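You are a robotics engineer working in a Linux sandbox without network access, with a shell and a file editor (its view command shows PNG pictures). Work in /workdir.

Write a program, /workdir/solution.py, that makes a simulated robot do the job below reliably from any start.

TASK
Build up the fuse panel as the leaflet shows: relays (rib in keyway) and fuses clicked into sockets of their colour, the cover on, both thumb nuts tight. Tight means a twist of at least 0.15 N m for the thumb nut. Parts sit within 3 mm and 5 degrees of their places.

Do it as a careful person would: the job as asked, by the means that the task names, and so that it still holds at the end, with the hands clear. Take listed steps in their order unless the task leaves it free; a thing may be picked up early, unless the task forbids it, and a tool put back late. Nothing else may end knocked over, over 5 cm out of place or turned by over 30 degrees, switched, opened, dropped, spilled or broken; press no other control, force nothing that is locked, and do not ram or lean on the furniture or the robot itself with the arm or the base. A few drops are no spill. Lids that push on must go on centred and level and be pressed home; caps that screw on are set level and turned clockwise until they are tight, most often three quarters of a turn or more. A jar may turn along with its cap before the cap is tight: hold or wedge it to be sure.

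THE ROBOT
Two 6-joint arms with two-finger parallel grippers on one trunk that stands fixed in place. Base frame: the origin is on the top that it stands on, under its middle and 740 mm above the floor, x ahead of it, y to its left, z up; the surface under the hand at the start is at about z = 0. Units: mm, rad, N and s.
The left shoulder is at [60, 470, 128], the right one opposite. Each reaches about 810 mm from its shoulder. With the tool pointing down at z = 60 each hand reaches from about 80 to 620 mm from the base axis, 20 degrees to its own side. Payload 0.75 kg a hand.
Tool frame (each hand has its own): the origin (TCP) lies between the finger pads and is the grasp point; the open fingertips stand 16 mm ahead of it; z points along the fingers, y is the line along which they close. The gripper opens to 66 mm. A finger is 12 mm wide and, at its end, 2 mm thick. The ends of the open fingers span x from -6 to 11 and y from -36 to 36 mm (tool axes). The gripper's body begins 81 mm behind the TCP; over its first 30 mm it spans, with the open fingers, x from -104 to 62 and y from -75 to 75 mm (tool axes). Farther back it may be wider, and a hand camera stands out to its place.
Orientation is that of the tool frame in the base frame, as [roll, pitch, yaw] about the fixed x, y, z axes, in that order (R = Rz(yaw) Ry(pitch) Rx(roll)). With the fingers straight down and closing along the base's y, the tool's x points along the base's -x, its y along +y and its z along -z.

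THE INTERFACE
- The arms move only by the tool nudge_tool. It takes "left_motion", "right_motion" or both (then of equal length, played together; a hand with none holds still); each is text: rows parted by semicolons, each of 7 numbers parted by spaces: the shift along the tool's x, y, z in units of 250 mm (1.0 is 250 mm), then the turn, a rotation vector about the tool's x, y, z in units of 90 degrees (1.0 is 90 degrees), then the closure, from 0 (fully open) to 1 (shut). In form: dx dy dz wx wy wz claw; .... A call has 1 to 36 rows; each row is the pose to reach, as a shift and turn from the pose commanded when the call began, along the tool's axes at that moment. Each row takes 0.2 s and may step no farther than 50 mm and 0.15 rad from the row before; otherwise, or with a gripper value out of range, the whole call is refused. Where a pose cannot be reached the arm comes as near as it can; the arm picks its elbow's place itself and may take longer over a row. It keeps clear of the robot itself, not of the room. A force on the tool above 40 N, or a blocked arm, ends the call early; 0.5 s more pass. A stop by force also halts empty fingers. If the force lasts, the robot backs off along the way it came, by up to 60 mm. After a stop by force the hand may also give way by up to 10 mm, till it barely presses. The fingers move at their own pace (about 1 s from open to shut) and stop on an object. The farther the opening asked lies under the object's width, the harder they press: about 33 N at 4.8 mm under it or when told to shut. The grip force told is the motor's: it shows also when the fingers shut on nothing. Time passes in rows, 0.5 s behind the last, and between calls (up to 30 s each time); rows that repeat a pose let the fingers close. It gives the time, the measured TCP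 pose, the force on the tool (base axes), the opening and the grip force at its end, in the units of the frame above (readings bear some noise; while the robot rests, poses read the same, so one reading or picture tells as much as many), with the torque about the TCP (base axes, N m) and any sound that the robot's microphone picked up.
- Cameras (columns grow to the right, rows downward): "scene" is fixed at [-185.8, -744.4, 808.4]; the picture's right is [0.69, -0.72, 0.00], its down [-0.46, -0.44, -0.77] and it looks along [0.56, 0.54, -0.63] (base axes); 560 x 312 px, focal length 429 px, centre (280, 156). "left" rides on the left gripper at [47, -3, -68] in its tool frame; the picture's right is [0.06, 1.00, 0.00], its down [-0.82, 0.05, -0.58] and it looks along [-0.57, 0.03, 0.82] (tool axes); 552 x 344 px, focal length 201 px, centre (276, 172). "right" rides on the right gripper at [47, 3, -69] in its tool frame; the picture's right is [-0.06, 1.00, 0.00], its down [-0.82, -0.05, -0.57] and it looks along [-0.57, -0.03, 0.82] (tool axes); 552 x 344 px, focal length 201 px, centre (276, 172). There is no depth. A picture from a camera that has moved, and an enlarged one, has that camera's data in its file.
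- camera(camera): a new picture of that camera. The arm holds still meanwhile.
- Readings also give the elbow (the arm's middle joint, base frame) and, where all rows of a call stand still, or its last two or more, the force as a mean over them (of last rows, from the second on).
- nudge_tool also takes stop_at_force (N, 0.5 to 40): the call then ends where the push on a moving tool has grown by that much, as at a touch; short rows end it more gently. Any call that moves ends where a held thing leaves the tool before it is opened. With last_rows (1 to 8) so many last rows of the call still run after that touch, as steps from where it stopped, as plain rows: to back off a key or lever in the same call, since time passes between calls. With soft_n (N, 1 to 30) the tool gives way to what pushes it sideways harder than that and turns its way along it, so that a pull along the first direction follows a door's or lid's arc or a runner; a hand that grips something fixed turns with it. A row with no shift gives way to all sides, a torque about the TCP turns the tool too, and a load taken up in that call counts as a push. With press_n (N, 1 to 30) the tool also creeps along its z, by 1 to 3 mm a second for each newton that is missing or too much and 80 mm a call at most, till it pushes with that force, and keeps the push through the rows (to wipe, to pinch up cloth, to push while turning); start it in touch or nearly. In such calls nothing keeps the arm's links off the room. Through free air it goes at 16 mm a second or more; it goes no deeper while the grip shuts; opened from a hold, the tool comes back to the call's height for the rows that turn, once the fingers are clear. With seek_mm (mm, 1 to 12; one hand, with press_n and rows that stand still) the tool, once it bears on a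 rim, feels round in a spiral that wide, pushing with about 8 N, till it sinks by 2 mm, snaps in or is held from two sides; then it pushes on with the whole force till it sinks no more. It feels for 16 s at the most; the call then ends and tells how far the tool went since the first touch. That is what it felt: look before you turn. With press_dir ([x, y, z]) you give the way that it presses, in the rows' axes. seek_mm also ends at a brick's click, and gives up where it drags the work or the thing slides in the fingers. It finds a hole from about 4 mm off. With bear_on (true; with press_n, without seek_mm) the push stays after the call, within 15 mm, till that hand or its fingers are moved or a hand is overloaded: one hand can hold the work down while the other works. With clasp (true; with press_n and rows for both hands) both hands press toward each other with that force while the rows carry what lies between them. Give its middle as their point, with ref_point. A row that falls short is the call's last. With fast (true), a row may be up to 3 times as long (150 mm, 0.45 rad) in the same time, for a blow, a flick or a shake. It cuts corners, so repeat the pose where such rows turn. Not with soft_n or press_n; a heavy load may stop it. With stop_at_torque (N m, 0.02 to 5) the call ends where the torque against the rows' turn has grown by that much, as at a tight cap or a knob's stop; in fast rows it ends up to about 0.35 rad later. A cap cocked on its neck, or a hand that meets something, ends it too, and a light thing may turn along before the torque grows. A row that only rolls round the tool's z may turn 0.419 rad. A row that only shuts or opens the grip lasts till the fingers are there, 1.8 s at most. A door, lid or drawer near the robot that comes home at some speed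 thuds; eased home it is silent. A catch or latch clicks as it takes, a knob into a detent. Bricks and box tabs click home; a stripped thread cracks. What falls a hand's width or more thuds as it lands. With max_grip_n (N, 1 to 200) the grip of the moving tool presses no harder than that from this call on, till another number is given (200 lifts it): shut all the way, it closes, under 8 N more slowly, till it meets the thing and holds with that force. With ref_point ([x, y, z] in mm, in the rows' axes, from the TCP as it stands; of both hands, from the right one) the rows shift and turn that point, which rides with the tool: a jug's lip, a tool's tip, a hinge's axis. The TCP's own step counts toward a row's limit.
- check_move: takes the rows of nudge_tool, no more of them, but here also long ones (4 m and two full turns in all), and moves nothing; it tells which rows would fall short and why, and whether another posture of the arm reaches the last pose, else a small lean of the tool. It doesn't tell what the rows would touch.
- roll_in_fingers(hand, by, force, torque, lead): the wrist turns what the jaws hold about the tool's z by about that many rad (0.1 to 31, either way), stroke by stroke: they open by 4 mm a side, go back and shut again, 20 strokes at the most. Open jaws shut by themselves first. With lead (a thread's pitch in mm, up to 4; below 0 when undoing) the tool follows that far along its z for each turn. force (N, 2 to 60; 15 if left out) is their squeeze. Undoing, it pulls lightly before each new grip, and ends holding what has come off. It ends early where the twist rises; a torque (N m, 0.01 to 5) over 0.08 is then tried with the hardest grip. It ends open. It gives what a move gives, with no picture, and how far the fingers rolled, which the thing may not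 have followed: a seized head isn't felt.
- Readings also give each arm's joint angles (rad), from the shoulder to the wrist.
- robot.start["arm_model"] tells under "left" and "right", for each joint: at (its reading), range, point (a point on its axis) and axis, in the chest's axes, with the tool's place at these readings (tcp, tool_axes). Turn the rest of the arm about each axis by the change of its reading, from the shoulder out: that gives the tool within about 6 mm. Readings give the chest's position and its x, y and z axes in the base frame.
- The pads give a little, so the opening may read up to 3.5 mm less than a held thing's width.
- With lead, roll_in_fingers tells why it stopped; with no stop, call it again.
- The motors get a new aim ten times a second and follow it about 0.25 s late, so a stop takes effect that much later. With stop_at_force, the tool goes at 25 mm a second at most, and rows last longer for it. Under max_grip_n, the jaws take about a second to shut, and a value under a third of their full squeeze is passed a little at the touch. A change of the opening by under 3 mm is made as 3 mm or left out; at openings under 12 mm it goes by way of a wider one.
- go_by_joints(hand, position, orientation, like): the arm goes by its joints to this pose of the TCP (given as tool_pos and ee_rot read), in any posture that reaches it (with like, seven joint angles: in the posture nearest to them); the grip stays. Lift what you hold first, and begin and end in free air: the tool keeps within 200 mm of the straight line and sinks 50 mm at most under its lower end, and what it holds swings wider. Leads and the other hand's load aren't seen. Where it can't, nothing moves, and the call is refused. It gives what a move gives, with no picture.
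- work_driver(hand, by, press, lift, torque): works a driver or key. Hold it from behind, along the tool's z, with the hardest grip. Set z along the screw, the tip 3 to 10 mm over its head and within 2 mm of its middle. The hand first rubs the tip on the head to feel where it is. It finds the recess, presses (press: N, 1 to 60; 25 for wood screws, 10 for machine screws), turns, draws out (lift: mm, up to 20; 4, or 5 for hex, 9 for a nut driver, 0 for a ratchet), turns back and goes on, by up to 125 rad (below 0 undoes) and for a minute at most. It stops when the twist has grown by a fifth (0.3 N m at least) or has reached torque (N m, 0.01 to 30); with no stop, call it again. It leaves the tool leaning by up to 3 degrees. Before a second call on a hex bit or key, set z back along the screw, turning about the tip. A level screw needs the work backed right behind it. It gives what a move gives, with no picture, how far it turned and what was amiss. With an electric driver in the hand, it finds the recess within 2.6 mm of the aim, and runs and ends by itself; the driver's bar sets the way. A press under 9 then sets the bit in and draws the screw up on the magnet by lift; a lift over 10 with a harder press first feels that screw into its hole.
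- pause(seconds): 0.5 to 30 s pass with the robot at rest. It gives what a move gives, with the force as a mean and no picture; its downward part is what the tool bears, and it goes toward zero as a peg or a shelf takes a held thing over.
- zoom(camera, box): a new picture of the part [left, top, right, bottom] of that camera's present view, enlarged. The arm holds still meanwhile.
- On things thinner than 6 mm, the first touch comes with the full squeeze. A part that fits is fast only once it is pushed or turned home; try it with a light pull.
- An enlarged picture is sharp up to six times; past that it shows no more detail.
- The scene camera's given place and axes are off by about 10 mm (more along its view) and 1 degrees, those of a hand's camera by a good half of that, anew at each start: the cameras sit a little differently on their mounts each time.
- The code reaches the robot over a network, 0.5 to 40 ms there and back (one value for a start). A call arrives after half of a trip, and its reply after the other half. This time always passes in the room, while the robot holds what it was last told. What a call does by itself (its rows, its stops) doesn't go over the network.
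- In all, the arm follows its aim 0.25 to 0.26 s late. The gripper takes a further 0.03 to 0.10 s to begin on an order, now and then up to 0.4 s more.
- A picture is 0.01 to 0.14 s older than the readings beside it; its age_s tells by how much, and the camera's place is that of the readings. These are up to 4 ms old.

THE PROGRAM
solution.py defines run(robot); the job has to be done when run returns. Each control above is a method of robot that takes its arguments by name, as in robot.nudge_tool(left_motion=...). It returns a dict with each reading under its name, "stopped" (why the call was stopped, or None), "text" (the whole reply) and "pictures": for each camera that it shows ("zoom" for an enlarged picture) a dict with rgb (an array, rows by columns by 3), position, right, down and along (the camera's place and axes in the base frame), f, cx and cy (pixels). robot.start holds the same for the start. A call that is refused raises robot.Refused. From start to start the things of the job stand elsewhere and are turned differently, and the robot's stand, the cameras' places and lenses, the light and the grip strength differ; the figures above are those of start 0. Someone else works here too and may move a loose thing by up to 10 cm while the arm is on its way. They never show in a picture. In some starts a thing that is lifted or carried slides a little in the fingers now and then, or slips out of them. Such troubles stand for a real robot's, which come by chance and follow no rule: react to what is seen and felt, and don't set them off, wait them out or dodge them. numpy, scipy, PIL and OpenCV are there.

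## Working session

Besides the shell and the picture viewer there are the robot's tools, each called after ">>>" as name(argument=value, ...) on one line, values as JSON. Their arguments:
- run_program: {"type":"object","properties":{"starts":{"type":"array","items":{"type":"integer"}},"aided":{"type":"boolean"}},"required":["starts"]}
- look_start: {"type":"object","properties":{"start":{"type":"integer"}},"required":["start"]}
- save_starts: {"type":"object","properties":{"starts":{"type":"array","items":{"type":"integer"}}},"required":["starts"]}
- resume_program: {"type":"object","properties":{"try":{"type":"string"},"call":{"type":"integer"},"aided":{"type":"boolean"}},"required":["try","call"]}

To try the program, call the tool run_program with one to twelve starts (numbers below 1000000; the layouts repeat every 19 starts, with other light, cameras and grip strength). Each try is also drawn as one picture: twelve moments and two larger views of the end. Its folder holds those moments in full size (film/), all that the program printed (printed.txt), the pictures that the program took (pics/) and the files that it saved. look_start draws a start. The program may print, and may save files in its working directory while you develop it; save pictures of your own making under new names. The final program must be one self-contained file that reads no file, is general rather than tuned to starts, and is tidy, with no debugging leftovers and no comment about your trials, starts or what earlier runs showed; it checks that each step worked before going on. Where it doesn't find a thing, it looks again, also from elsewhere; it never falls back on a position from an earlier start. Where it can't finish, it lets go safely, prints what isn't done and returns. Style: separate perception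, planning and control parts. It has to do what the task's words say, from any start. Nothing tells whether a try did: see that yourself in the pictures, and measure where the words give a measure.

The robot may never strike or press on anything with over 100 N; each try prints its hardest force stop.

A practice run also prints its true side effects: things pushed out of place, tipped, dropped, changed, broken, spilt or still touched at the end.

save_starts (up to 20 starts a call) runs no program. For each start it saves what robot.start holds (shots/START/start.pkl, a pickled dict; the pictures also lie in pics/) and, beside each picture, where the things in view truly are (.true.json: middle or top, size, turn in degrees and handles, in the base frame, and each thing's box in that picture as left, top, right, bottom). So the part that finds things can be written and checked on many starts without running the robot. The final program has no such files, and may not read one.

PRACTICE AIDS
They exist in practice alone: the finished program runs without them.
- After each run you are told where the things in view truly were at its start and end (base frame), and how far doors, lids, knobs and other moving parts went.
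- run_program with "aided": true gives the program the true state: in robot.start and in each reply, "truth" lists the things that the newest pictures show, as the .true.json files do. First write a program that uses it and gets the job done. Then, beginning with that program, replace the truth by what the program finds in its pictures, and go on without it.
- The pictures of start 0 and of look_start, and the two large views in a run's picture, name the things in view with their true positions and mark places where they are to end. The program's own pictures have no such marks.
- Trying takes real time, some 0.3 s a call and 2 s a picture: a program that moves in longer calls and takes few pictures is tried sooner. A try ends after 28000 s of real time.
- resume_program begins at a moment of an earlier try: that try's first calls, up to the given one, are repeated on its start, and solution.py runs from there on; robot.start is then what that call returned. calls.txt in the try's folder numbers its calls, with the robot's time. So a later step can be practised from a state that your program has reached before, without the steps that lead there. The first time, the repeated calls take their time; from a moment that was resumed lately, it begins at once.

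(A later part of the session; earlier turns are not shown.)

>>> run_program(starts=[111,112,113,114,115,116], aided=false)

```text
start 111: the program ran to its end; ended at 2025 s after 1545 calls; force stops 0; side effects: none; picture: runs/044_start111/film.png
truly, at the start (base frame, mm): panel cover middle [301.0, -284.0, 29.0], turned -175.0 degrees; blue relay middle [78.0, 324.0, 14.0], turned 16.0 degrees; white relay middle [415.0, 359.0, 14.0], turned -112.0 degrees; purple relay middle [598.0, 376.0, 14.0], turned 1.0 degrees; white relay middle [417.0, 276.0, 14.0], turned 44.0 degrees; blue relay middle [504.0, 513.0, 14.0], turned -47.0 degrees; green blade fuse middle [116.0, 224.0, 5.0], turned -57.0 degrees; yellow blade fuse middle [536.0, 331.0, 5.0], turned 92.0 degrees; red blade fuse middle [477.0, 345.0, 5.0], turned -63.0 degrees; yellow blade fuse middle [343.0, 204.0, 5.0], turned -3.0 degrees; orange blade fuse middle [434.0, 52.0, 5.0], turned -145.0 degrees; blue blade fuse middle [106.0, 95.0, 5.0], turned 153.0 degrees; orange blade fuse middle [437.0, -19.0, 5.0], turned 85.0 degrees; blue blade fuse middle [153.0, 155.0, 5.0], turned -151.0 degrees; yellow blade fuse middle [218.0, 520.0, 5.0], turned 169.0 degrees; green blade fuse middle [184.0, 225.0, 5.0], turned 80.0 degrees
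truly, at the end (base frame, mm): panel cover middle [275.0, 50.0, 59.0], turned 90.0 degrees; blue relay middle [314.0, -39.0, 41.0], turned -90.0 degrees; white relay middle [314.0, 6.0, 41.0], turned -90.0 degrees; purple relay middle [314.0, 50.0, 41.0], turned -90.0 degrees; white relay middle [314.0, 95.0, 41.0], turned -90.0 degrees; blue relay middle [314.0, 139.0, 41.0], turned -90.0 degrees; green blade fuse middle [264.0, 143.0, 39.0], turned 90.0 degrees; yellow blade fuse middle [226.0, 69.0, 39.0], turned 90.0 degrees; red blade fuse middle [264.0, 69.0, 39.0], turned 90.0 degrees; yellow blade fuse middle [264.0, 106.0, 39.0], turned 90.0 degrees; orange blade fuse middle [226.0, 143.0, 39.0], turned 90.0 degrees; orange blade fuse middle [264.0, -6.0, 38.0], turned 90.0 degrees; blue blade fuse middle [226.0, 106.0, 39.0], turned 90.0 degrees; red blade fuse middle [226.0, -5.0, 39.0], turned -90.0 degrees; green blade fuse middle [226.0, 32.0, 39.0], turned 90.0 degrees; thumb nut middle [275.0, 174.0, 77.0], turned 35.0 degrees
Trouble: the green fuse does not lie as expected.
The fuse panel is built up.

start 112: the program ran to its end; ended at 2099 s after 1570 calls; force stops 0; side effects: none; picture: runs/044_start112/film.png
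truly, at the start (base frame, mm): panel cover middle [405.0, -484.0, 29.0], turned 39.0 degrees; blue relay middle [111.0, 321.0, 14.0], turned -30.0 degrees; white relay middle [602.0, 227.0, 14.0], turned 37.0 degrees; purple relay middle [319.0, 346.0, 14.0], turned 105.0 degrees; white relay middle [53.0, 138.0, 14.0], turned 29.0 degrees; blue relay middle [141.0, 255.0, 14.0], turned -14.0 degrees; green blade fuse middle [320.0, 61.0, 5.0], turned 58.0 degrees; yellow blade fuse middle [502.0, 275.0, 5.0], turned 140.0 degrees; red blade fuse middle [124.0, 185.0, 5.0], turned -154.0 degrees; yellow blade fuse middle [438.0, 91.0, 5.0], turned -14.0 degrees; orange blade fuse middle [76.0, -45.0, 5.0], turned 62.0 degrees; blue blade fuse middle [424.0, 27.0, 5.0], turned 116.0 degrees; orange blade fuse middle [317.0, 232.0, 5.0], turned 0.0 degrees; blue blade fuse middle [150.0, 32.0, 5.0], turned -95.0 degrees; yellow blade fuse middle [396.0, 347.0, 5.0], turned 79.0 degrees; green blade fuse middle [453.0, 350.0, 5.0], turned 70.0 degrees
truly, at the end (base frame, mm): panel cover middle [275.0, -100.0, 59.0], turned 90.0 degrees; blue relay middle [315.0, -189.0, 41.0], turned -90.0 degrees; white relay middle [314.0, -56.0, 41.0], turned -90.0 degrees; purple relay middle [314.0, -100.0, 41.0], turned -90.0 degrees; white relay middle [314.0, -145.0, 42.0], turned -90.0 degrees; blue relay middle [314.0, -11.0, 42.0], turned -90.0 degrees; green blade fuse middle [226.0, -193.0, 39.0], turned 90.0 degrees; yellow blade fuse middle [226.0, -81.0, 39.0], turned 90.0 degrees; yellow blade fuse middle [264.0, -45.0, 39.0], turned 90.0 degrees; blue blade fuse middle [226.0, -44.0, 39.0], turned 90.0 degrees; orange blade fuse middle [226.0, -7.0, 38.0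], turned -90.0 degrees; yellow blade fuse middle [264.0, -119.0, 39.0], turned 90.0 degrees; green blade fuse middle [226.0, -118.0, 39.0], turned 90.0 degrees; green blade fuse middle [264.0, -7.0, 38.0], turned 90.0 degrees; thumb nut middle [275.0, 24.0, 77.0], turned -141.0 degrees; relay carrier middle [330.0, 275.0, 10.0], turned -90.0 degrees
Trouble: the fingers missed the blue relay.
Trouble: the yellow fuse does not lie as expected.
The fuse panel is built up.

start 113: the program ran to its end; ended at 2090 s after 1549 calls; force stops 0; side effects: none; picture: runs/044_start113/film.png
truly, at the start (base frame, mm): panel cover middle [349.0, -389.0, 29.0], turned 5.0 degrees; blue relay middle [243.0, 392.0, 14.0], turned 161.0 degrees; white relay middle [167.0, 128.0, 14.0], turned 149.0 degrees; purple relay middle [311.0, 402.0, 14.0], turned -107.0 degrees; white relay middle [417.0, 228.0, 14.0], turned 25.0 degrees; blue relay middle [152.0, 324.0, 14.0], turned 152.0 degrees; yellow blade fuse middle [504.0, 232.0, 5.0], turned 60.0 degrees; red blade fuse middle [455.0, -154.0, 5.0], turned 113.0 degrees; orange blade fuse middle [409.0, 22.0, 5.0], turned -140.0 degrees; blue blade fuse middle [290.0, 283.0, 5.0], turned 178.0 degrees; orange blade fuse middle [564.0, 234.0, 5.0], turned 116.0 degrees; yellow blade fuse middle [431.0, 384.0, 5.0], turned -41.0 degrees; green blade fuse middle [237.0, 452.0, 5.0], turned 72.0 degrees; red blade fuse middle [528.0, 393.0, 5.0], turned -29.0 degrees; green blade fuse middle [424.0, 124.0, 5.0], turned -177.0 degrees; thumb nut middle [388.0, -115.0, 8.0], turned -97.0 degrees
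truly, at the end (base frame, mm): panel cover middle [275.0, -51.0, 59.0], turned 90.0 degrees; blue relay middle [314.0, 39.0, 41.0], turned -90.0 degrees; white relay middle [314.0, -95.0, 42.0], turned -90.0 degrees; purple relay middle [314.0, -50.0, 42.0], turned -90.0 degrees; white relay middle [314.0, -6.0, 41.0], turned -90.0 degrees; yellow blade fuse middle [226.0, -31.0, 39.0], turned 90.0 degrees; red blade fuse middle [226.0, -106.0, 39.0], turned 90.0 degrees; yellow blade fuse middle [264.0, 6.0, 39.0], turned 90.0 degrees; orange blade fuse middle [264.0, -105.0, 39.0], turned 90.0 degrees; blue blade fuse middle [226.0, 6.0, 39.0], turned 90.0 degrees; orange blade fuse middle [226.0, 42.0, 38.0], turned 90.0 degrees; yellow blade fuse middle [264.0, -69.0, 39.0], turned 90.0 degrees; green blade fuse middle [264.0, 43.0, 39.0], turned 90.0 degrees; green blade fuse middle [226.0, -69.0, 38.0], turned 90.0 degrees; thumb nut middle [275.0, -174.0, 77.0], turned 89.0 degrees; thumb nut middle [275.0, 74.0, 77.0], turned -161.0 degrees
Trouble: the white relay does not lie as expected.
The fuse panel is built up.

start 114: the program ran to its end; ended at 2164 s after 1606 calls; force stops 1, the hardest at 44 N; side effects: none; picture: runs/044_start114/film.png
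truly, at the start (base frame, mm): panel cover middle [345.0, -480.0, 29.0], turned 135.0 degrees; blue relay middle [440.0, 61.0, 14.0], turned -157.0 degrees; white relay middle [333.0, 409.0, 14.0], turned -95.0 degrees; purple relay middle [432.0, 435.0, 14.0], turned 84.0 degrees; white relay middle [546.0, 190.0, 14.0], turned -4.0 degrees; blue relay middle [569.0, 351.0, 14.0], turned 121.0 degrees; green blade fuse middle [462.0, -21.0, 5.0], turned -45.0 degrees; yellow blade fuse middle [421.0, 130.0, 5.0], turned 63.0 degrees; red blade fuse middle [489.0, 251.0, 5.0], turned -48.0 degrees; orange blade fuse middle [402.0, -1.0, 5.0], turned -36.0 degrees; blue blade fuse middle [124.0, 177.0, 5.0], turned 108.0 degrees; orange blade fuse middle [407.0, -103.0, 5.0], turned -48.0 degrees; blue blade fuse middle [268.0, 113.0, 9.0], turned -178.0 degrees; green blade fuse middle [360.0, 112.0, 5.0], turned 138.0 degrees; thumb nut middle [241.0, -234.0, 8.0], turned -112.0 degrees; fuse carrier middle [295.0, 205.0, 10.0], turned -90.0 degrees
truly, at the end (base frame, mm): panel cover middle [275.0, -51.0, 59.0], turned -90.0 degrees; blue relay middle [314.0, -139.0, 42.0], turned -90.0 degrees; white relay middle [314.0, -95.0, 42.0], turned -90.0 degrees; purple relay middle [314.0, -50.0, 42.0], turned -90.0 degrees; white relay middle [314.0, -6.0, 41.0], turned -90.0 degrees; blue relay middle [314.0, 39.0, 41.0], turned -90.0 degrees; green blade fuse middle [264.0, 43.0, 39.0], turned 90.0 degrees; yellow blade fuse middle [226.0, -32.0, 39.0], turned 90.0 degrees; yellow blade fuse middle [264.0, 5.0, 39.0], turned 90.0 degrees; orange blade fuse middle [264.0, -106.0, 39.0], turned 90.0 degrees; orange blade fuse middle [226.0, 42.0, 38.0],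 turned 90.0 degrees; blue blade fuse middle [226.0, 5.0, 39.0], turned 90.0 degrees; green blade fuse middle [226.0, -143.0, 39.0], turned 90.0 degrees; thumb nut middle [275.0, 74.0, 77.0], turned 66.0 degrees; relay carrier middle [330.0, 325.0, 10.0], turned -90.0 degrees
The fuse panel is built up.

start 115: the program ran to its end; ended at 2145 s after 1596 calls; force stops 0; side effects: none; picture: runs/044_start115/film.png
truly, at the start (base frame, mm): panel cover middle [386.0, -464.0, 29.0], turned 64.0 degrees; blue relay middle [546.0, 243.0, 14.0], turned 168.0 degrees; white relay middle [167.0, 38.0, 14.0], turned -95.0 degrees; purple relay middle [157.0, 273.0, 14.0], turned 84.0 degrees; white relay middle [428.0, 44.0, 14.0], turned -164.0 degrees; blue relay middle [212.0, 362.0, 14.0], turned 36.0 degrees; green blade fuse middle [271.0, 401.0, 5.0], turned -25.0 degrees; yellow blade fuse middle [97.0, -115.0, 5.0], turned -100.0 degrees; red blade fuse middle [398.0, 124.0, 5.0], turned -2.0 degrees; yellow blade fuse middle [138.0, -60.0, 5.0], turned -41.0 degrees; orange blade fuse middle [456.0, 135.0, 5.0], turned 31.0 degrees; blue blade fuse middle [405.0, 203.0, 5.0], turned 84.0 degrees; orange blade fuse middle [354.0, 388.0, 5.0], turned 117.0 degrees; yellow blade fuse middle [285.0, 231.0, 5.0], turned -89.0 degrees; green blade fuse middle [443.0, -69.0, 5.0], turned 22.0 degrees; red blade fuse middle [108.0, 2.0, 5.0], turned 71.0 degrees
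truly, at the end (base frame, mm): panel cover middle [274.0, -100.0, 59.0], turned 90.0 degrees; blue relay middle [315.0, -189.0, 41.0], turned -90.0 degrees; white relay middle [314.0, -56.0, 42.0], turned -90.0 degrees; purple relay middle [314.0, -100.0, 42.0], turned -90.0 degrees; white relay middle [314.0, -144.0, 41.0], turned -90.0 degrees; blue relay middle [314.0, -11.0, 41.0], turned -90.0 degrees; green blade fuse middle [264.0, -8.0, 39.0], turned 90.0 degrees; yellow blade fuse middle [264.0, -44.0, 39.0], turned 90.0 degrees; red blade fuse middle [226.0, -156.0, 39.0], turned 90.0 degrees; yellow blade fuse middle [264.0, -119.0, 39.0], turned 90.0 degrees; orange blade fuse middle [226.0, -7.0, 39.0], turned 90.0 degrees; blue blade fuse middle [226.0, -44.0, 39.0], turned 90.0 degrees; orange blade fuse middle [264.0, -156.0, 39.0], turned 90.0 degrees; blue blade fuse middle [264.0, -193.0, 39.0], turned 90.0 degrees; yellow blade fuse middle [226.0, -81.0, 39.0], turned 90.0 degrees; green blade fuse middle [226.0, -192.0, 38.0], turned 90.0 degrees
Trouble: the blue relay does not lie as expected.
The fuse panel is built up.

start 116: the program ran to its end; ended at 2321 s after 1760 calls; force stops 0; side effects: none; picture: runs/044_start116/film.png
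truly, at the start (base frame, mm): panel cover middle [337.0, -384.0, 29.0], turned 127.0 degrees; blue relay middle [418.0, 277.0, 14.0], turned 56.0 degrees; white relay middle [371.0, 511.0, 14.0], turned 162.0 degrees; purple relay middle [270.0, 561.0, 14.0], turned 97.0 degrees; white relay middle [538.0, 466.0, 14.0], turned -99.0 degrees; blue relay middle [442.0, 173.0, 14.0], turned -104.0 degrees; green blade fuse middle [432.0, 124.0, 5.0], turned 120.0 degrees; yellow blade fuse middle [459.0, 537.0, 5.0], turned 160.0 degrees; red blade fuse middle [241.0, 245.0, 5.0], turned 75.0 degrees; yellow blade fuse middle [420.0, 59.0, 5.0], turned 17.0 degrees; orange blade fuse middle [51.0, 141.0, 5.0], turned 82.0 degrees; blue blade fuse middle [384.0, 109.0, 5.0], turned -127.0 degrees; orange blade fuse middle [384.0, -92.0, 5.0], turned -92.0 degrees; blue blade fuse middle [496.0, 405.0, 5.0], turned -171.0 degrees; yellow blade fuse middle [442.0, 346.0, 5.0], turned -8.0 degrees; green blade fuse middle [428.0, 227.0, 5.0], turned -96.0 degrees
truly, at the end (base frame, mm): panel cover middle [275.0, 50.0, 59.0], turned 90.0 degrees; blue relay middle [314.0, -39.0, 41.0], turned -90.0 degrees; white relay middle [314.0, 6.0, 41.0], turned -90.0 degrees; purple relay middle [314.0, 50.0, 41.0], turned -90.0 degrees; blue relay middle [314.0, 139.0, 41.0], turned -90.0 degrees; green blade fuse middle [226.0, -43.0, 38.0], turned 90.0 degrees; yellow blade fuse middle [264.0, 32.0, 39.0], turned 90.0 degrees; yellow blade fuse middle [226.0, 69.0, 39.0], turned 90.0 degrees; orange blade fuse middle [264.0, -5.0, 38.0], turned 90.0 degrees; blue blade fuse middle [264.0, -42.0, 39.0], turned 90.0 degrees; orange blade fuse middle [226.0, 143.0, 39.0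], turned 90.0 degrees; blue blade fuse middle [226.0, 106.0, 39.0], turned 90.0 degrees; yellow blade fuse middle [264.0, 105.0, 39.0], turned 90.0 degrees; green blade fuse middle [226.0, 31.0, 39.0], turned -90.0 degrees; red blade fuse middle [226.0, -5.0, 39.0], turned 90.0 degrees; green blade fuse middle [264.0, 143.0, 38.0], turned 90.0 degrees
Trouble: the red fuse does not lie as expected.
The fuse panel is built up.
```

```bash
cd /workdir && cat ends2.py && cmp solution.py fp.py && python3 ends2.py runs/044_start* && ls runs/044_start111
```

```text
import sys,cv2,numpy as np,glob
ims=[]
for d in sys.argv[1:]:
    im=cv2.imread(sorted(glob.glob(d+'/film/*.png'))[-1]); H,W=im.shape[:2]
    im=im[int(.3*H):int(.9*H),int(.2*W):int(.7*W)]; im=cv2.resize(im,(500,338),interpolation=cv2.INTER_CUBIC); cv2.putText(im,d.split('/')[-1],(4,16),0,.6,(255,255,0),2); ims.append(im)
while len(ims)%3: ims.append(ims[0]*0)
print(W,H)
cv2.imwrite('tmp/g.png',np.vstack([np.hstack(ims[i:i+3]) for i in range(0,len(ims),3)]))
640 400
calls.txt
film
film.png
pics
printed.txt
solution.py
```

View /workdir/tmp/g.png

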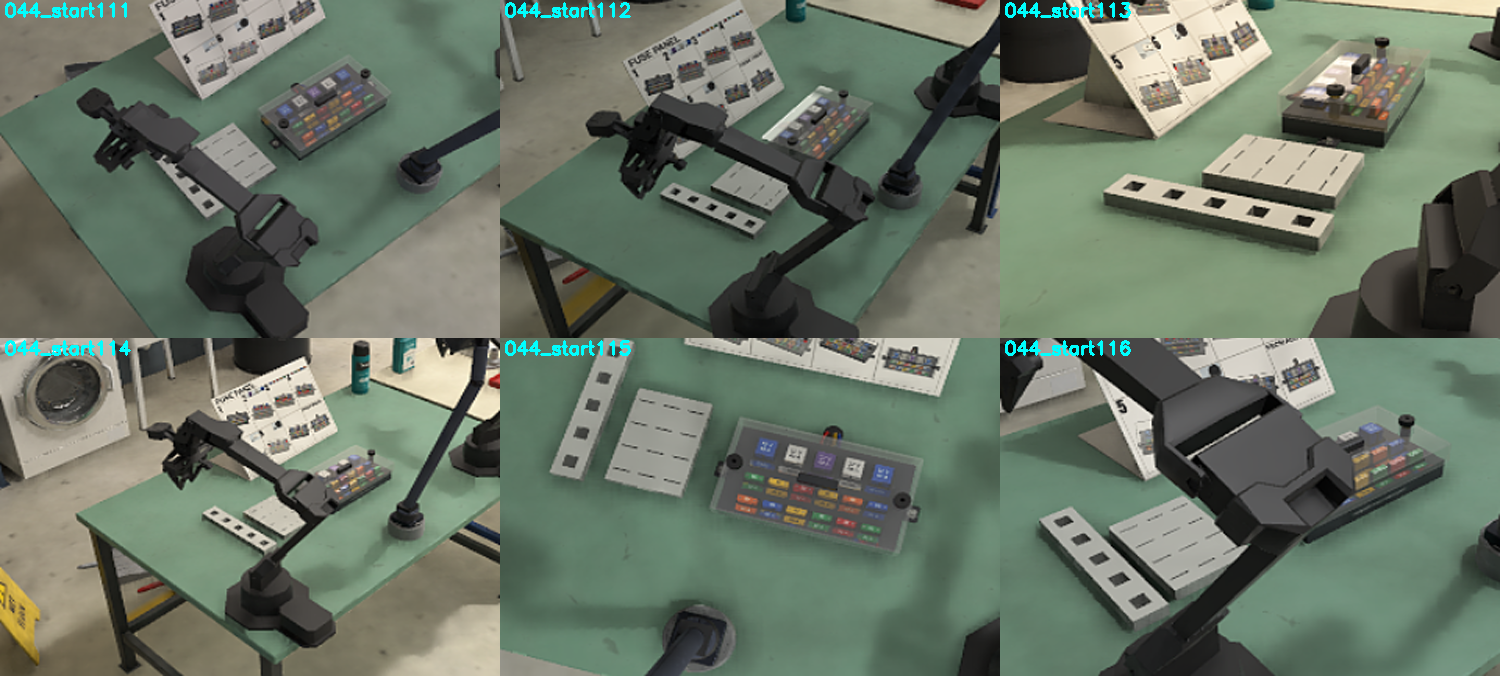

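```bash
cd /workdir && for d in runs/044_start*; do echo $d; grep -n "roll_in" $d/calls.txt | cut -c1-260; done; grep -n "def tighten" -A48 solution.py
```

```text
runs/044_start111
runs/044_start112
runs/044_start113
runs/044_start114
runs/044_start115
runs/044_start116
2355:    def tighten(self, place):
2356-        """Go back to a nut that sits loose on its stud, and turn it tight."""
2357-        nut = Thing(NUT, place.colour, shifted(place.seats(self.scene.panel)[0], 3.5 * Z))
2358-        move = cheapest(self.planner(nut).takes(FITTING_HOLDS[NUT]))
2359-        if move is None:
2360-            raise Trouble(f"the {place} cannot be reached")
2361-        arm, tool = move.arm, nut.pose @ move.hold.tool
2362-        self.hover(arm, tool)
2363-        arm.grip(move.opening)
2364-        arm.line(tool, 10)
2365-        self.run_down(arm, place)
2366-
2367-    # ---- what to do next
2368-
2369-    def effort(self, thing, places):
2370-        planner = self.planner(thing)
2371-        move = planner.straight_in([place for place in places if place.suits(thing)])
2372-        if move:
2373-            return move.cost - thing.checked
2374-        return 20 + min([take.cost for take in planner.takes(carrying_holds(thing))], default=20) - thing.checked
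2375-
2376-    def fetch(self, places):
2377-        """Bring the handiest thing one move nearer to one of the places."""
2378-        things = [thing for thing in self.scene.things if any(place.suits(thing) for place in places)]
2379-        if not things:
2380-            self.troubles += 6
2381-            return self.survey()
2382-        thing = min(things, key=lambda thing: self.effort(thing, places))
2383-        if not thing.checked:
2384-            return self.inspect(thing.place)
2385-        planner, places = self.planner(thing), [place for place in places if place.suits(thing)]
2386-        move = planner.best_move(places)
2387-        if move is None:
2388-            return self.free(thing)
2389-        self.take(move)
2390-        if move.place is None:
2391-            return self.lay(move.arm, move.goal)
2392-        {COVER: self.put_cover_on, NUT: self.screw_on}.get(thing.kind, self.insert)(move)
2393-
2394-    def advance(self, step):
2395-        """Do the next thing toward a step of the leaflet."""
2396-        loose = [place for place in step if place.filled and not place.fast]
2397-        if self.busy and self.busy.load:
2398-            self.put_away(self.busy)
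2399-        elif self.doubts:
2400-            self.clear_up(self.doubts.pop())
2401-        elif loose:
2402-            (self.tighten if loose[0].kind is NUT else self.press_home)(loose[0])
2403-        else:
```

View /workdir/runs/044_start116/film.png

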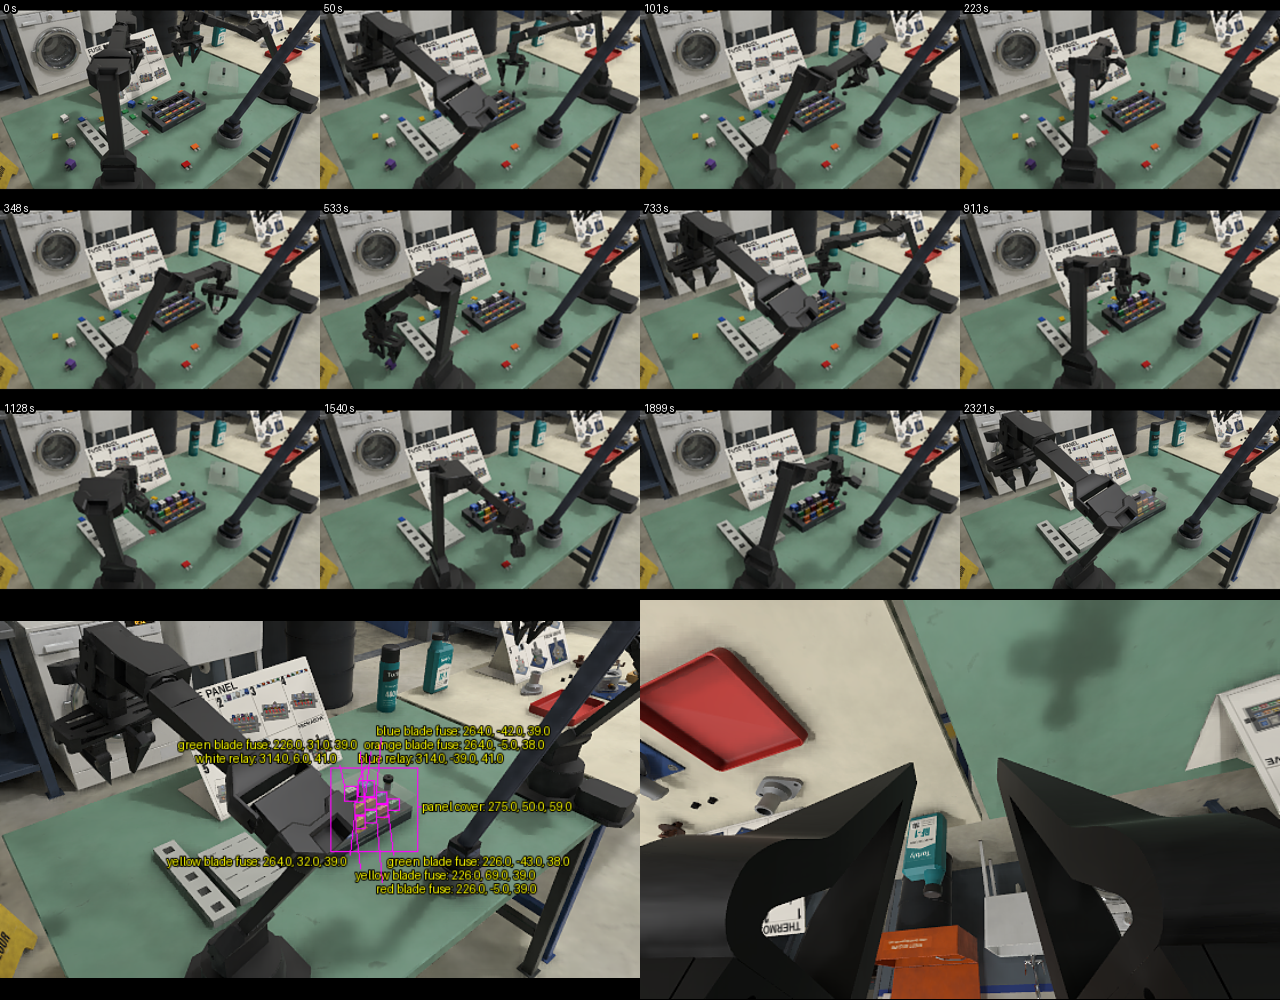

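View /workdir/runs/044_start112/film.png

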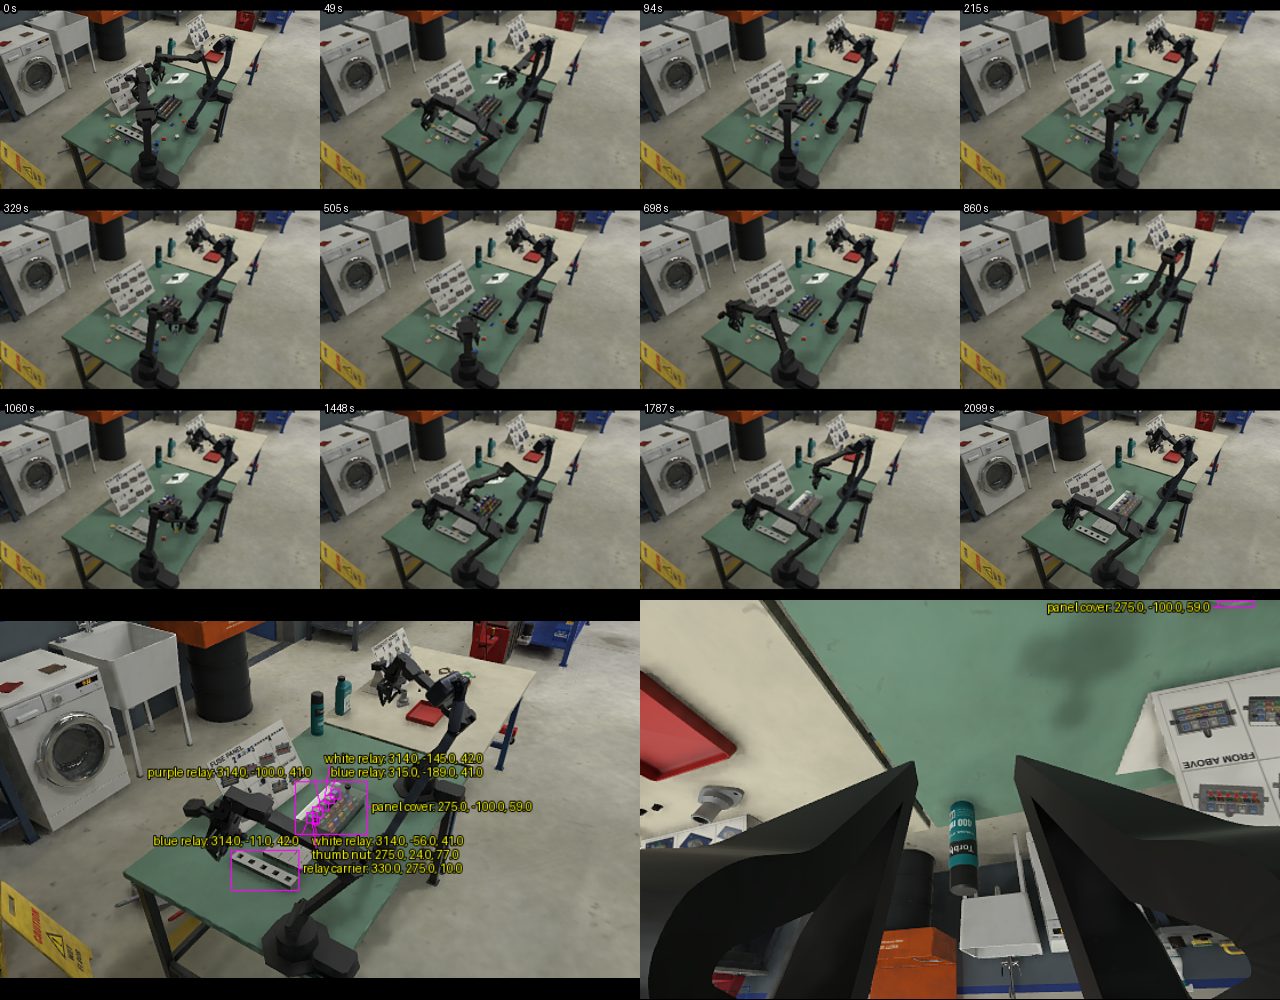

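```bash
cd /workdir && grep -n "def run_down" -A40 solution.py; grep -n "def screw\b\|def twist\|def wind\|def turn_tight" -A45 solution.py | head -120; tail -25 runs/044_start116/calls.txt | cut -c1-200; for d in runs/044_start*; do ls $d/pics/*.png | tail -4; done
```

```text
2335:    def run_down(self, arm, place):
2336-        """With the fingers around a nut on its stud, turn it stroke by stroke until it is tight."""
2337-        over = shifted(place.seats(self.scene.panel)[0], 3.5 * Z) @ FITTING_HOLDS[NUT][0].tool
2338-        wound_back = np.r_[arm.chain.joints(over)[:5], -arm.STROKE / 2]
2339-        for _ in range(14):
2340-            arm.grip(38)
2341-            arm.roll(wound_back[5] - arm.q[5], 0 * Z)
2342-            arm.settle(arm.chain.tool(wound_back))
2343-            arm.grip(0, 15)
2344-            place.filled = arm.width > 15
2345-            place.fast = place.filled and not arm.roll(arm.STROKE, -4 * Z, stop_at_torque=0.1) and arm.withstands(TIGHT)
2346-            if place.fast or not place.filled:
2347-                break
2348-        arm.grip(38)
2349-        arm.rise(HOVER)
2350-        if not place.filled:
2351-            raise Trouble(f"the {place} is not on its stud", over[:3, 3])
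2352-        if not place.fast:
2353-            raise Trouble(f"the {place} is not tight yet")
2354-
2355-    def tighten(self, place):
2356-        """Go back to a nut that sits loose on its stud, and turn it tight."""
2357-        nut = Thing(NUT, place.colour, shifted(place.seats(self.scene.panel)[0], 3.5 * Z))
2358-        move = cheapest(self.planner(nut).takes(FITTING_HOLDS[NUT]))
2359-        if move is None:
2360-            raise Trouble(f"the {place} cannot be reached")
2361-        arm, tool = move.arm, nut.pose @ move.hold.tool
2362-        self.hover(arm, tool)
2363-        arm.grip(move.opening)
2364-        arm.line(tool, 10)
2365-        self.run_down(arm, place)
2366-
2367-    # ---- what to do next
2368-
2369-    def effort(self, thing, places):
2370-        planner = self.planner(thing)
2371-        move = planner.straight_in([place for place in places if place.suits(thing)])
2372-        if move:
2373-            return move.cost - thing.checked
2374-        return 20 + min([take.cost for take in planner.takes(carrying_holds(thing))], default=20) - thing.checked
2375-
53:def twist(v):
54-    """Pose from a shift and a rotation vector."""
55-    return frame(rot(v[3:], 1.0), v[:3])
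56-
57-
58-def rotvec(R):
59-    return Rotation.from_matrix(R).as_rotvec()
60-
61-
62-def untwist(T):
63-    return np.r_[T[:3, 3], rotvec(T[:3, :3])]
64-
65-
66-def between(A, B, share):
67-    turn = rotvec(A[:3, :3].T @ B[:3, :3])
68-    return frame(A[:3, :3] @ rot(turn, share), A[:3, 3] + share * (B[:3, 3] - A[:3, 3]))
69-
70-
71-def norm(v):
72-    return np.linalg.norm(v, axis=-1)
73-
74-
75-def gap(A, B):
76-    """Distance and angle between two poses."""
77-    cosine = (np.trace(A[:3, :3].T @ B[:3, :3]) - 1) / 2
78-    return norm(A[:3, 3] - B[:3, 3]), np.arccos(np.clip(cosine, -1, 1))
79-
80-
81-class Chain:
82-    """Kinematics of one arm: waist, shoulder, elbow, forearm roll, wrist pitch, wrist roll."""
83-
84-    UPPER, BEND, FORE, HAND = 305.9, 0.196, 300.0, 199.75
85-    LOW = np.array([-2.9, -1.7, 0.36, -2.9, 0.2, -2.93])
86-    HIGH = np.array([2.9, 1.17, 2.65, 2.9, 2.1, 2.93])
87-
88-    def __init__(self, shoulder):
89-        self.shoulder = np.array(shoulder, float)
90-
91-    def links(self, q):
92-        """A point on each joint's axis, the axes, and the tool's pose."""
93-        waist = rot(Z, q[0])
94-        elbow = self.shoulder + waist @ rot(Y, q[1] + self.BEND)[:, 2] * self.UPPER
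95-        fore = waist @ rot(Y, q[1] + q[2])
96-        wrist = elbow + fore[:, 2] * self.FORE
97-        rolled = fore @ rot(Z, q[3])
98-        R = rolled @ rot(Y, q[4]) @ rot(Z, q[5])
1736 2285.2 s nudge_tool
1737 2285.9 s nudge_tool
1738 2290.0 s nudge_tool
1739 2290.8 s nudge_tool
1740 2292.5 s nudge_tool
1741 2293.4 s nudge_tool
1742 2297.5 s nudge_tool
1743 2298.6 s nudge_tool
1744 2299.3 s nudge_tool
1745 2303.2 s nudge_tool
1746 2304.9 s nudge_tool
1747 2305.7 s nudge_tool
1748 2308.7 s nudge_tool
1749 2309.4 s go_by_joints
1750 2310.4 s nudge_tool
1751 2311.1 s nudge_tool
1752 2311.8 s nudge_tool
1753 2312.5 s nudge_tool
1754 2313.2 s nudge_tool
1755 2313.9 s nudge_tool
1756 2314.6 s nudge_tool
1757 2315.8 s nudge_tool
1758 2317.1 s nudge_tool
1759 2317.8 s go_by_joints
1760 2320.8 s nudge_tool
runs/044_start111/pics/949_zoom.png
runs/044_start111/pics/950_zoom.png
runs/044_start111/pics/979_zoom.png
runs/044_start111/pics/983_zoom.png
runs/044_start112/pics/976_zoom.png
runs/044_start112/pics/978_zoom.png
runs/044_start112/pics/980_zoom.png
runs/044_start112/pics/981_zoom.png
runs/044_start113/pics/949_zoom.png
runs/044_start113/pics/950_zoom.png
runs/044_start113/pics/988_zoom.png
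runs/044_start113/pics/992_zoom.png
runs/044_start114/pics/932_zoom.png
runs/044_start114/pics/964_zoom.png
runs/044_start114/pics/970_zoom.png
runs/044_start114/pics/989_zoom.png
runs/044_start115/pics/942_zoom.png
runs/044_start115/pics/943_zoom.png
runs/044_start115/pics/975_zoom.png
runs/044_start115/pics/981_zoom.png
runs/044_start116/pics/984_zoom.png
runs/044_start116/pics/986_zoom.png
runs/044_start116/pics/988_zoom.png
runs/044_start116/pics/989_zoom.png
```

```bash
cd /workdir && grep -n "def withstands" -A28 solution.py; grep -n "^TIGHT" solution.py; grep -n "def roll" -A16 solution.py; cat > lastpics.py <<'E'
import sys,glob,cv2,numpy as np,os
rows=[]
for d in sys.argv[1:]:
    fs=sorted(glob.glob(d+'/pics/*.png'),key=lambda f:int(os.path.basename(f).split('_')[0]))[-5:]
    row=[]
    for f in fs:
        im=cv2.resize(cv2.imread(f),(320,220)); cv2.putText(im,d.split('_')[-1]+' '+os.path.basename(f)[:-4],(4,14),0,.5,(255,255,0),1); row.append(im)
    rows.append(np.hstack(row))
cv2.imwrite('tmp/l.png',np.vstack(rows))
E
python3 lastpics.py runs/044_start*
```

```text
594:    def withstands(self, torque):
595-        """Whether a nut between the fingers bears that much clockwise twist, once it has been turned on with it."""
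596-        self.resync()
597-        self.grip(0)
598-        for _ in range(22):
599-            self.send([self.aim + np.eye(6)[5] * 0.015])
600-            if self.width > 4 and abs(self.reading[self.side + "_ft_torque"][2]) > torque:
601-                return True
602-        return False
603-
604-    def work_loose(self):
605-        """Draw the load up with a light pull, rocking it if it sits tight; False if it does not come out."""
606-        start, tight = self.pose, False
607-        for stroke in range(30):
608-            risen = (apply(self.pose, TIP) - apply(start, TIP))[2]
609-            if risen > 28:
610-                return True
611-            self.press(rocked(shifted(start, risen * Z), tight * (-1) ** stroke), 11 * Z, 8.0)
612-            tight |= self.force[2] < -6
613-        return False
614-
615-    def relax(self):
616-        self.press(self.pose, np.zeros(3))
617-
618-    def grip(self, width, force=200):
619-        """Open or shut the fingers to a width; zero squeezes, at most with the force."""
620-        self.closure, self.load = float(np.clip(1 - width / self.FULL_WIDTH, 0, 1)), None
621-        self.send([self.aim] * 2, max_grip_n=force)
622-
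1990:TIGHT = 0.28
587:    def roll(self, angle, force, **options):
588-        """Turn the wrist while pushing with a force vector; False if that ended early."""
589-        aim, count = self.pushing(self.q, force), int(abs(angle) / 0.3) + 1
590-        aim[5] = self.aim[5]
591-        self.send(self.spread([aim], 4.0))
592-        return self.send([aim + np.eye(6)[5] * angle * (k + 1) / count for k in range(count)], **options)
593-
594-    def withstands(self, torque):
595-        """Whether a nut between the fingers bears that much clockwise twist, once it has been turned on with it."""
596-        self.resync()
597-        self.grip(0)
598-        for _ in range(22):
599-            self.send([self.aim + np.eye(6)[5] * 0.015])
600-            if self.width > 4 and abs(self.reading[self.side + "_ft_torque"][2]) > torque:
601-                return True
602-        return False
603-
```

View /workdir/tmp/l.png

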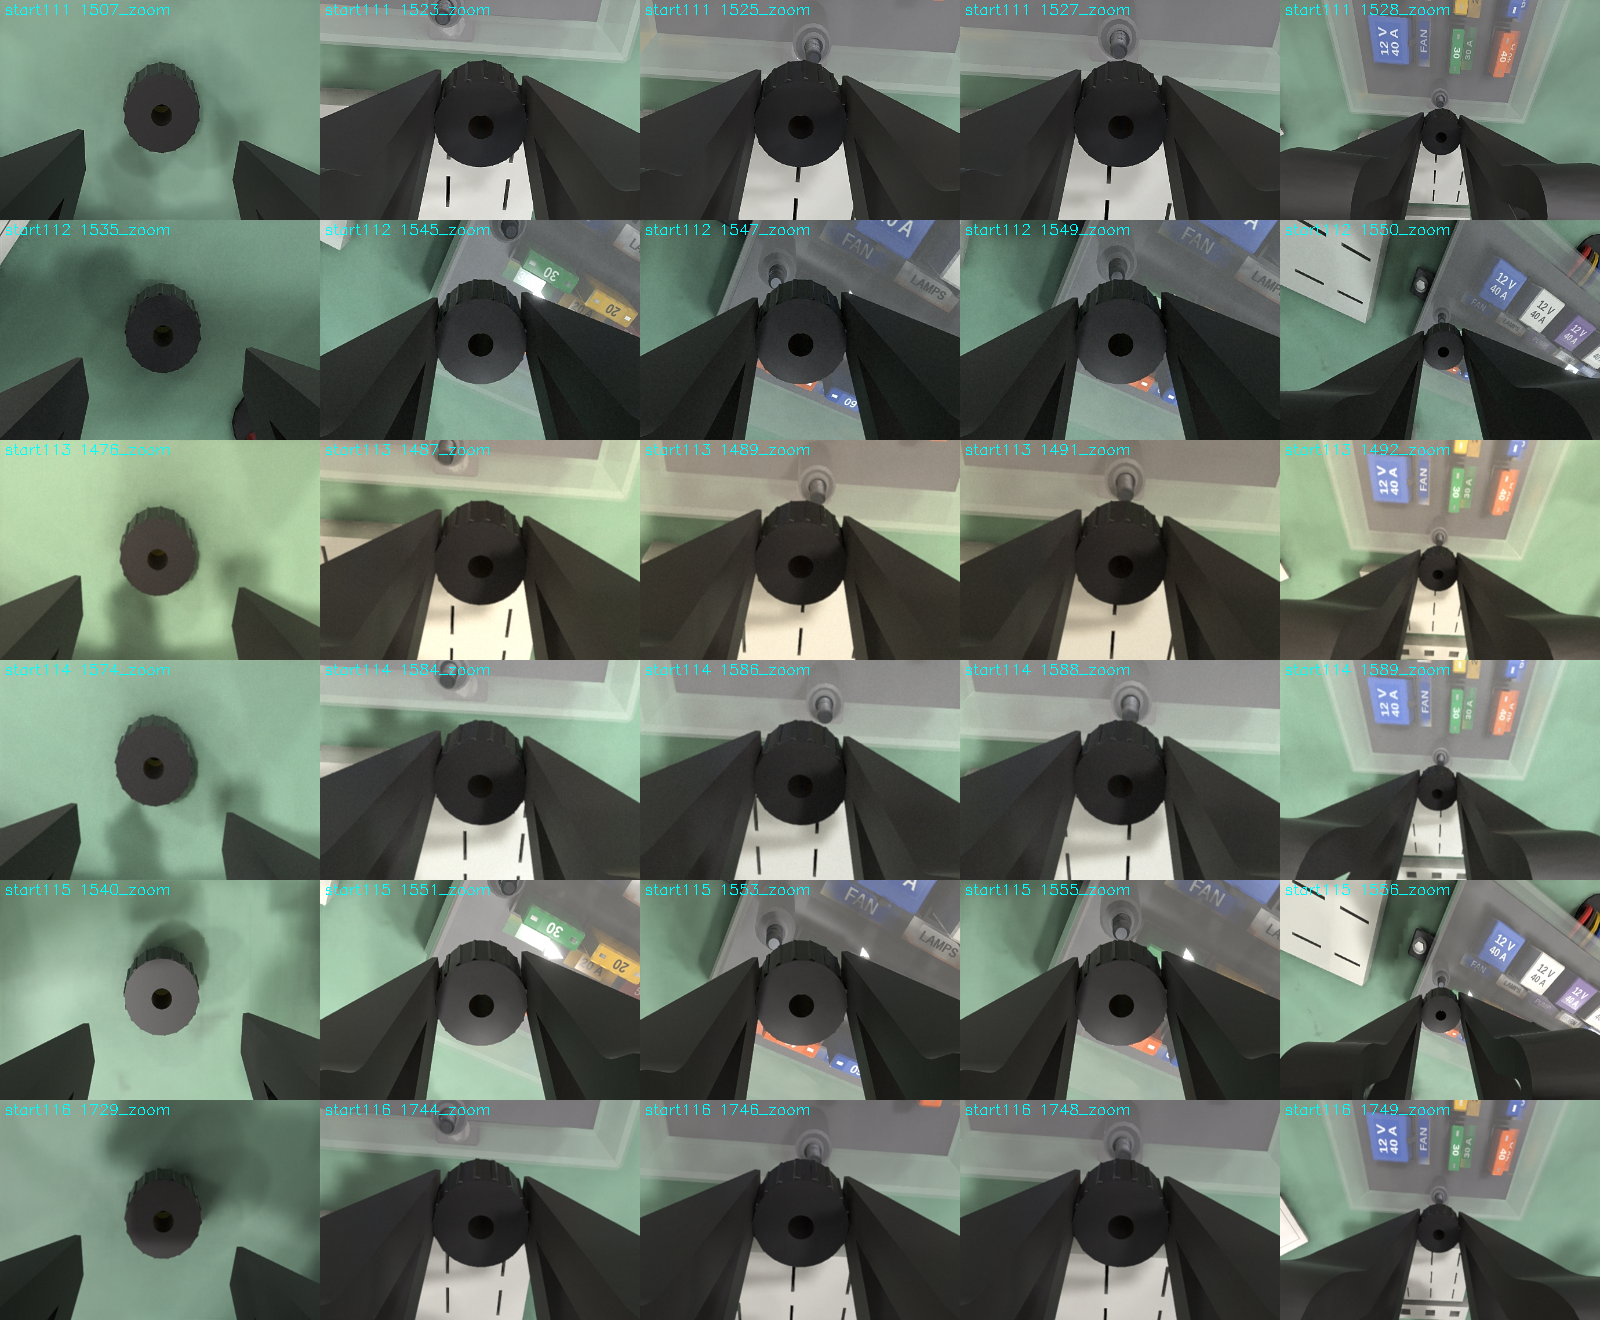

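```bash
cd /workdir && rm -rf runs/044_start*/pics
```

```text
(no output)
```

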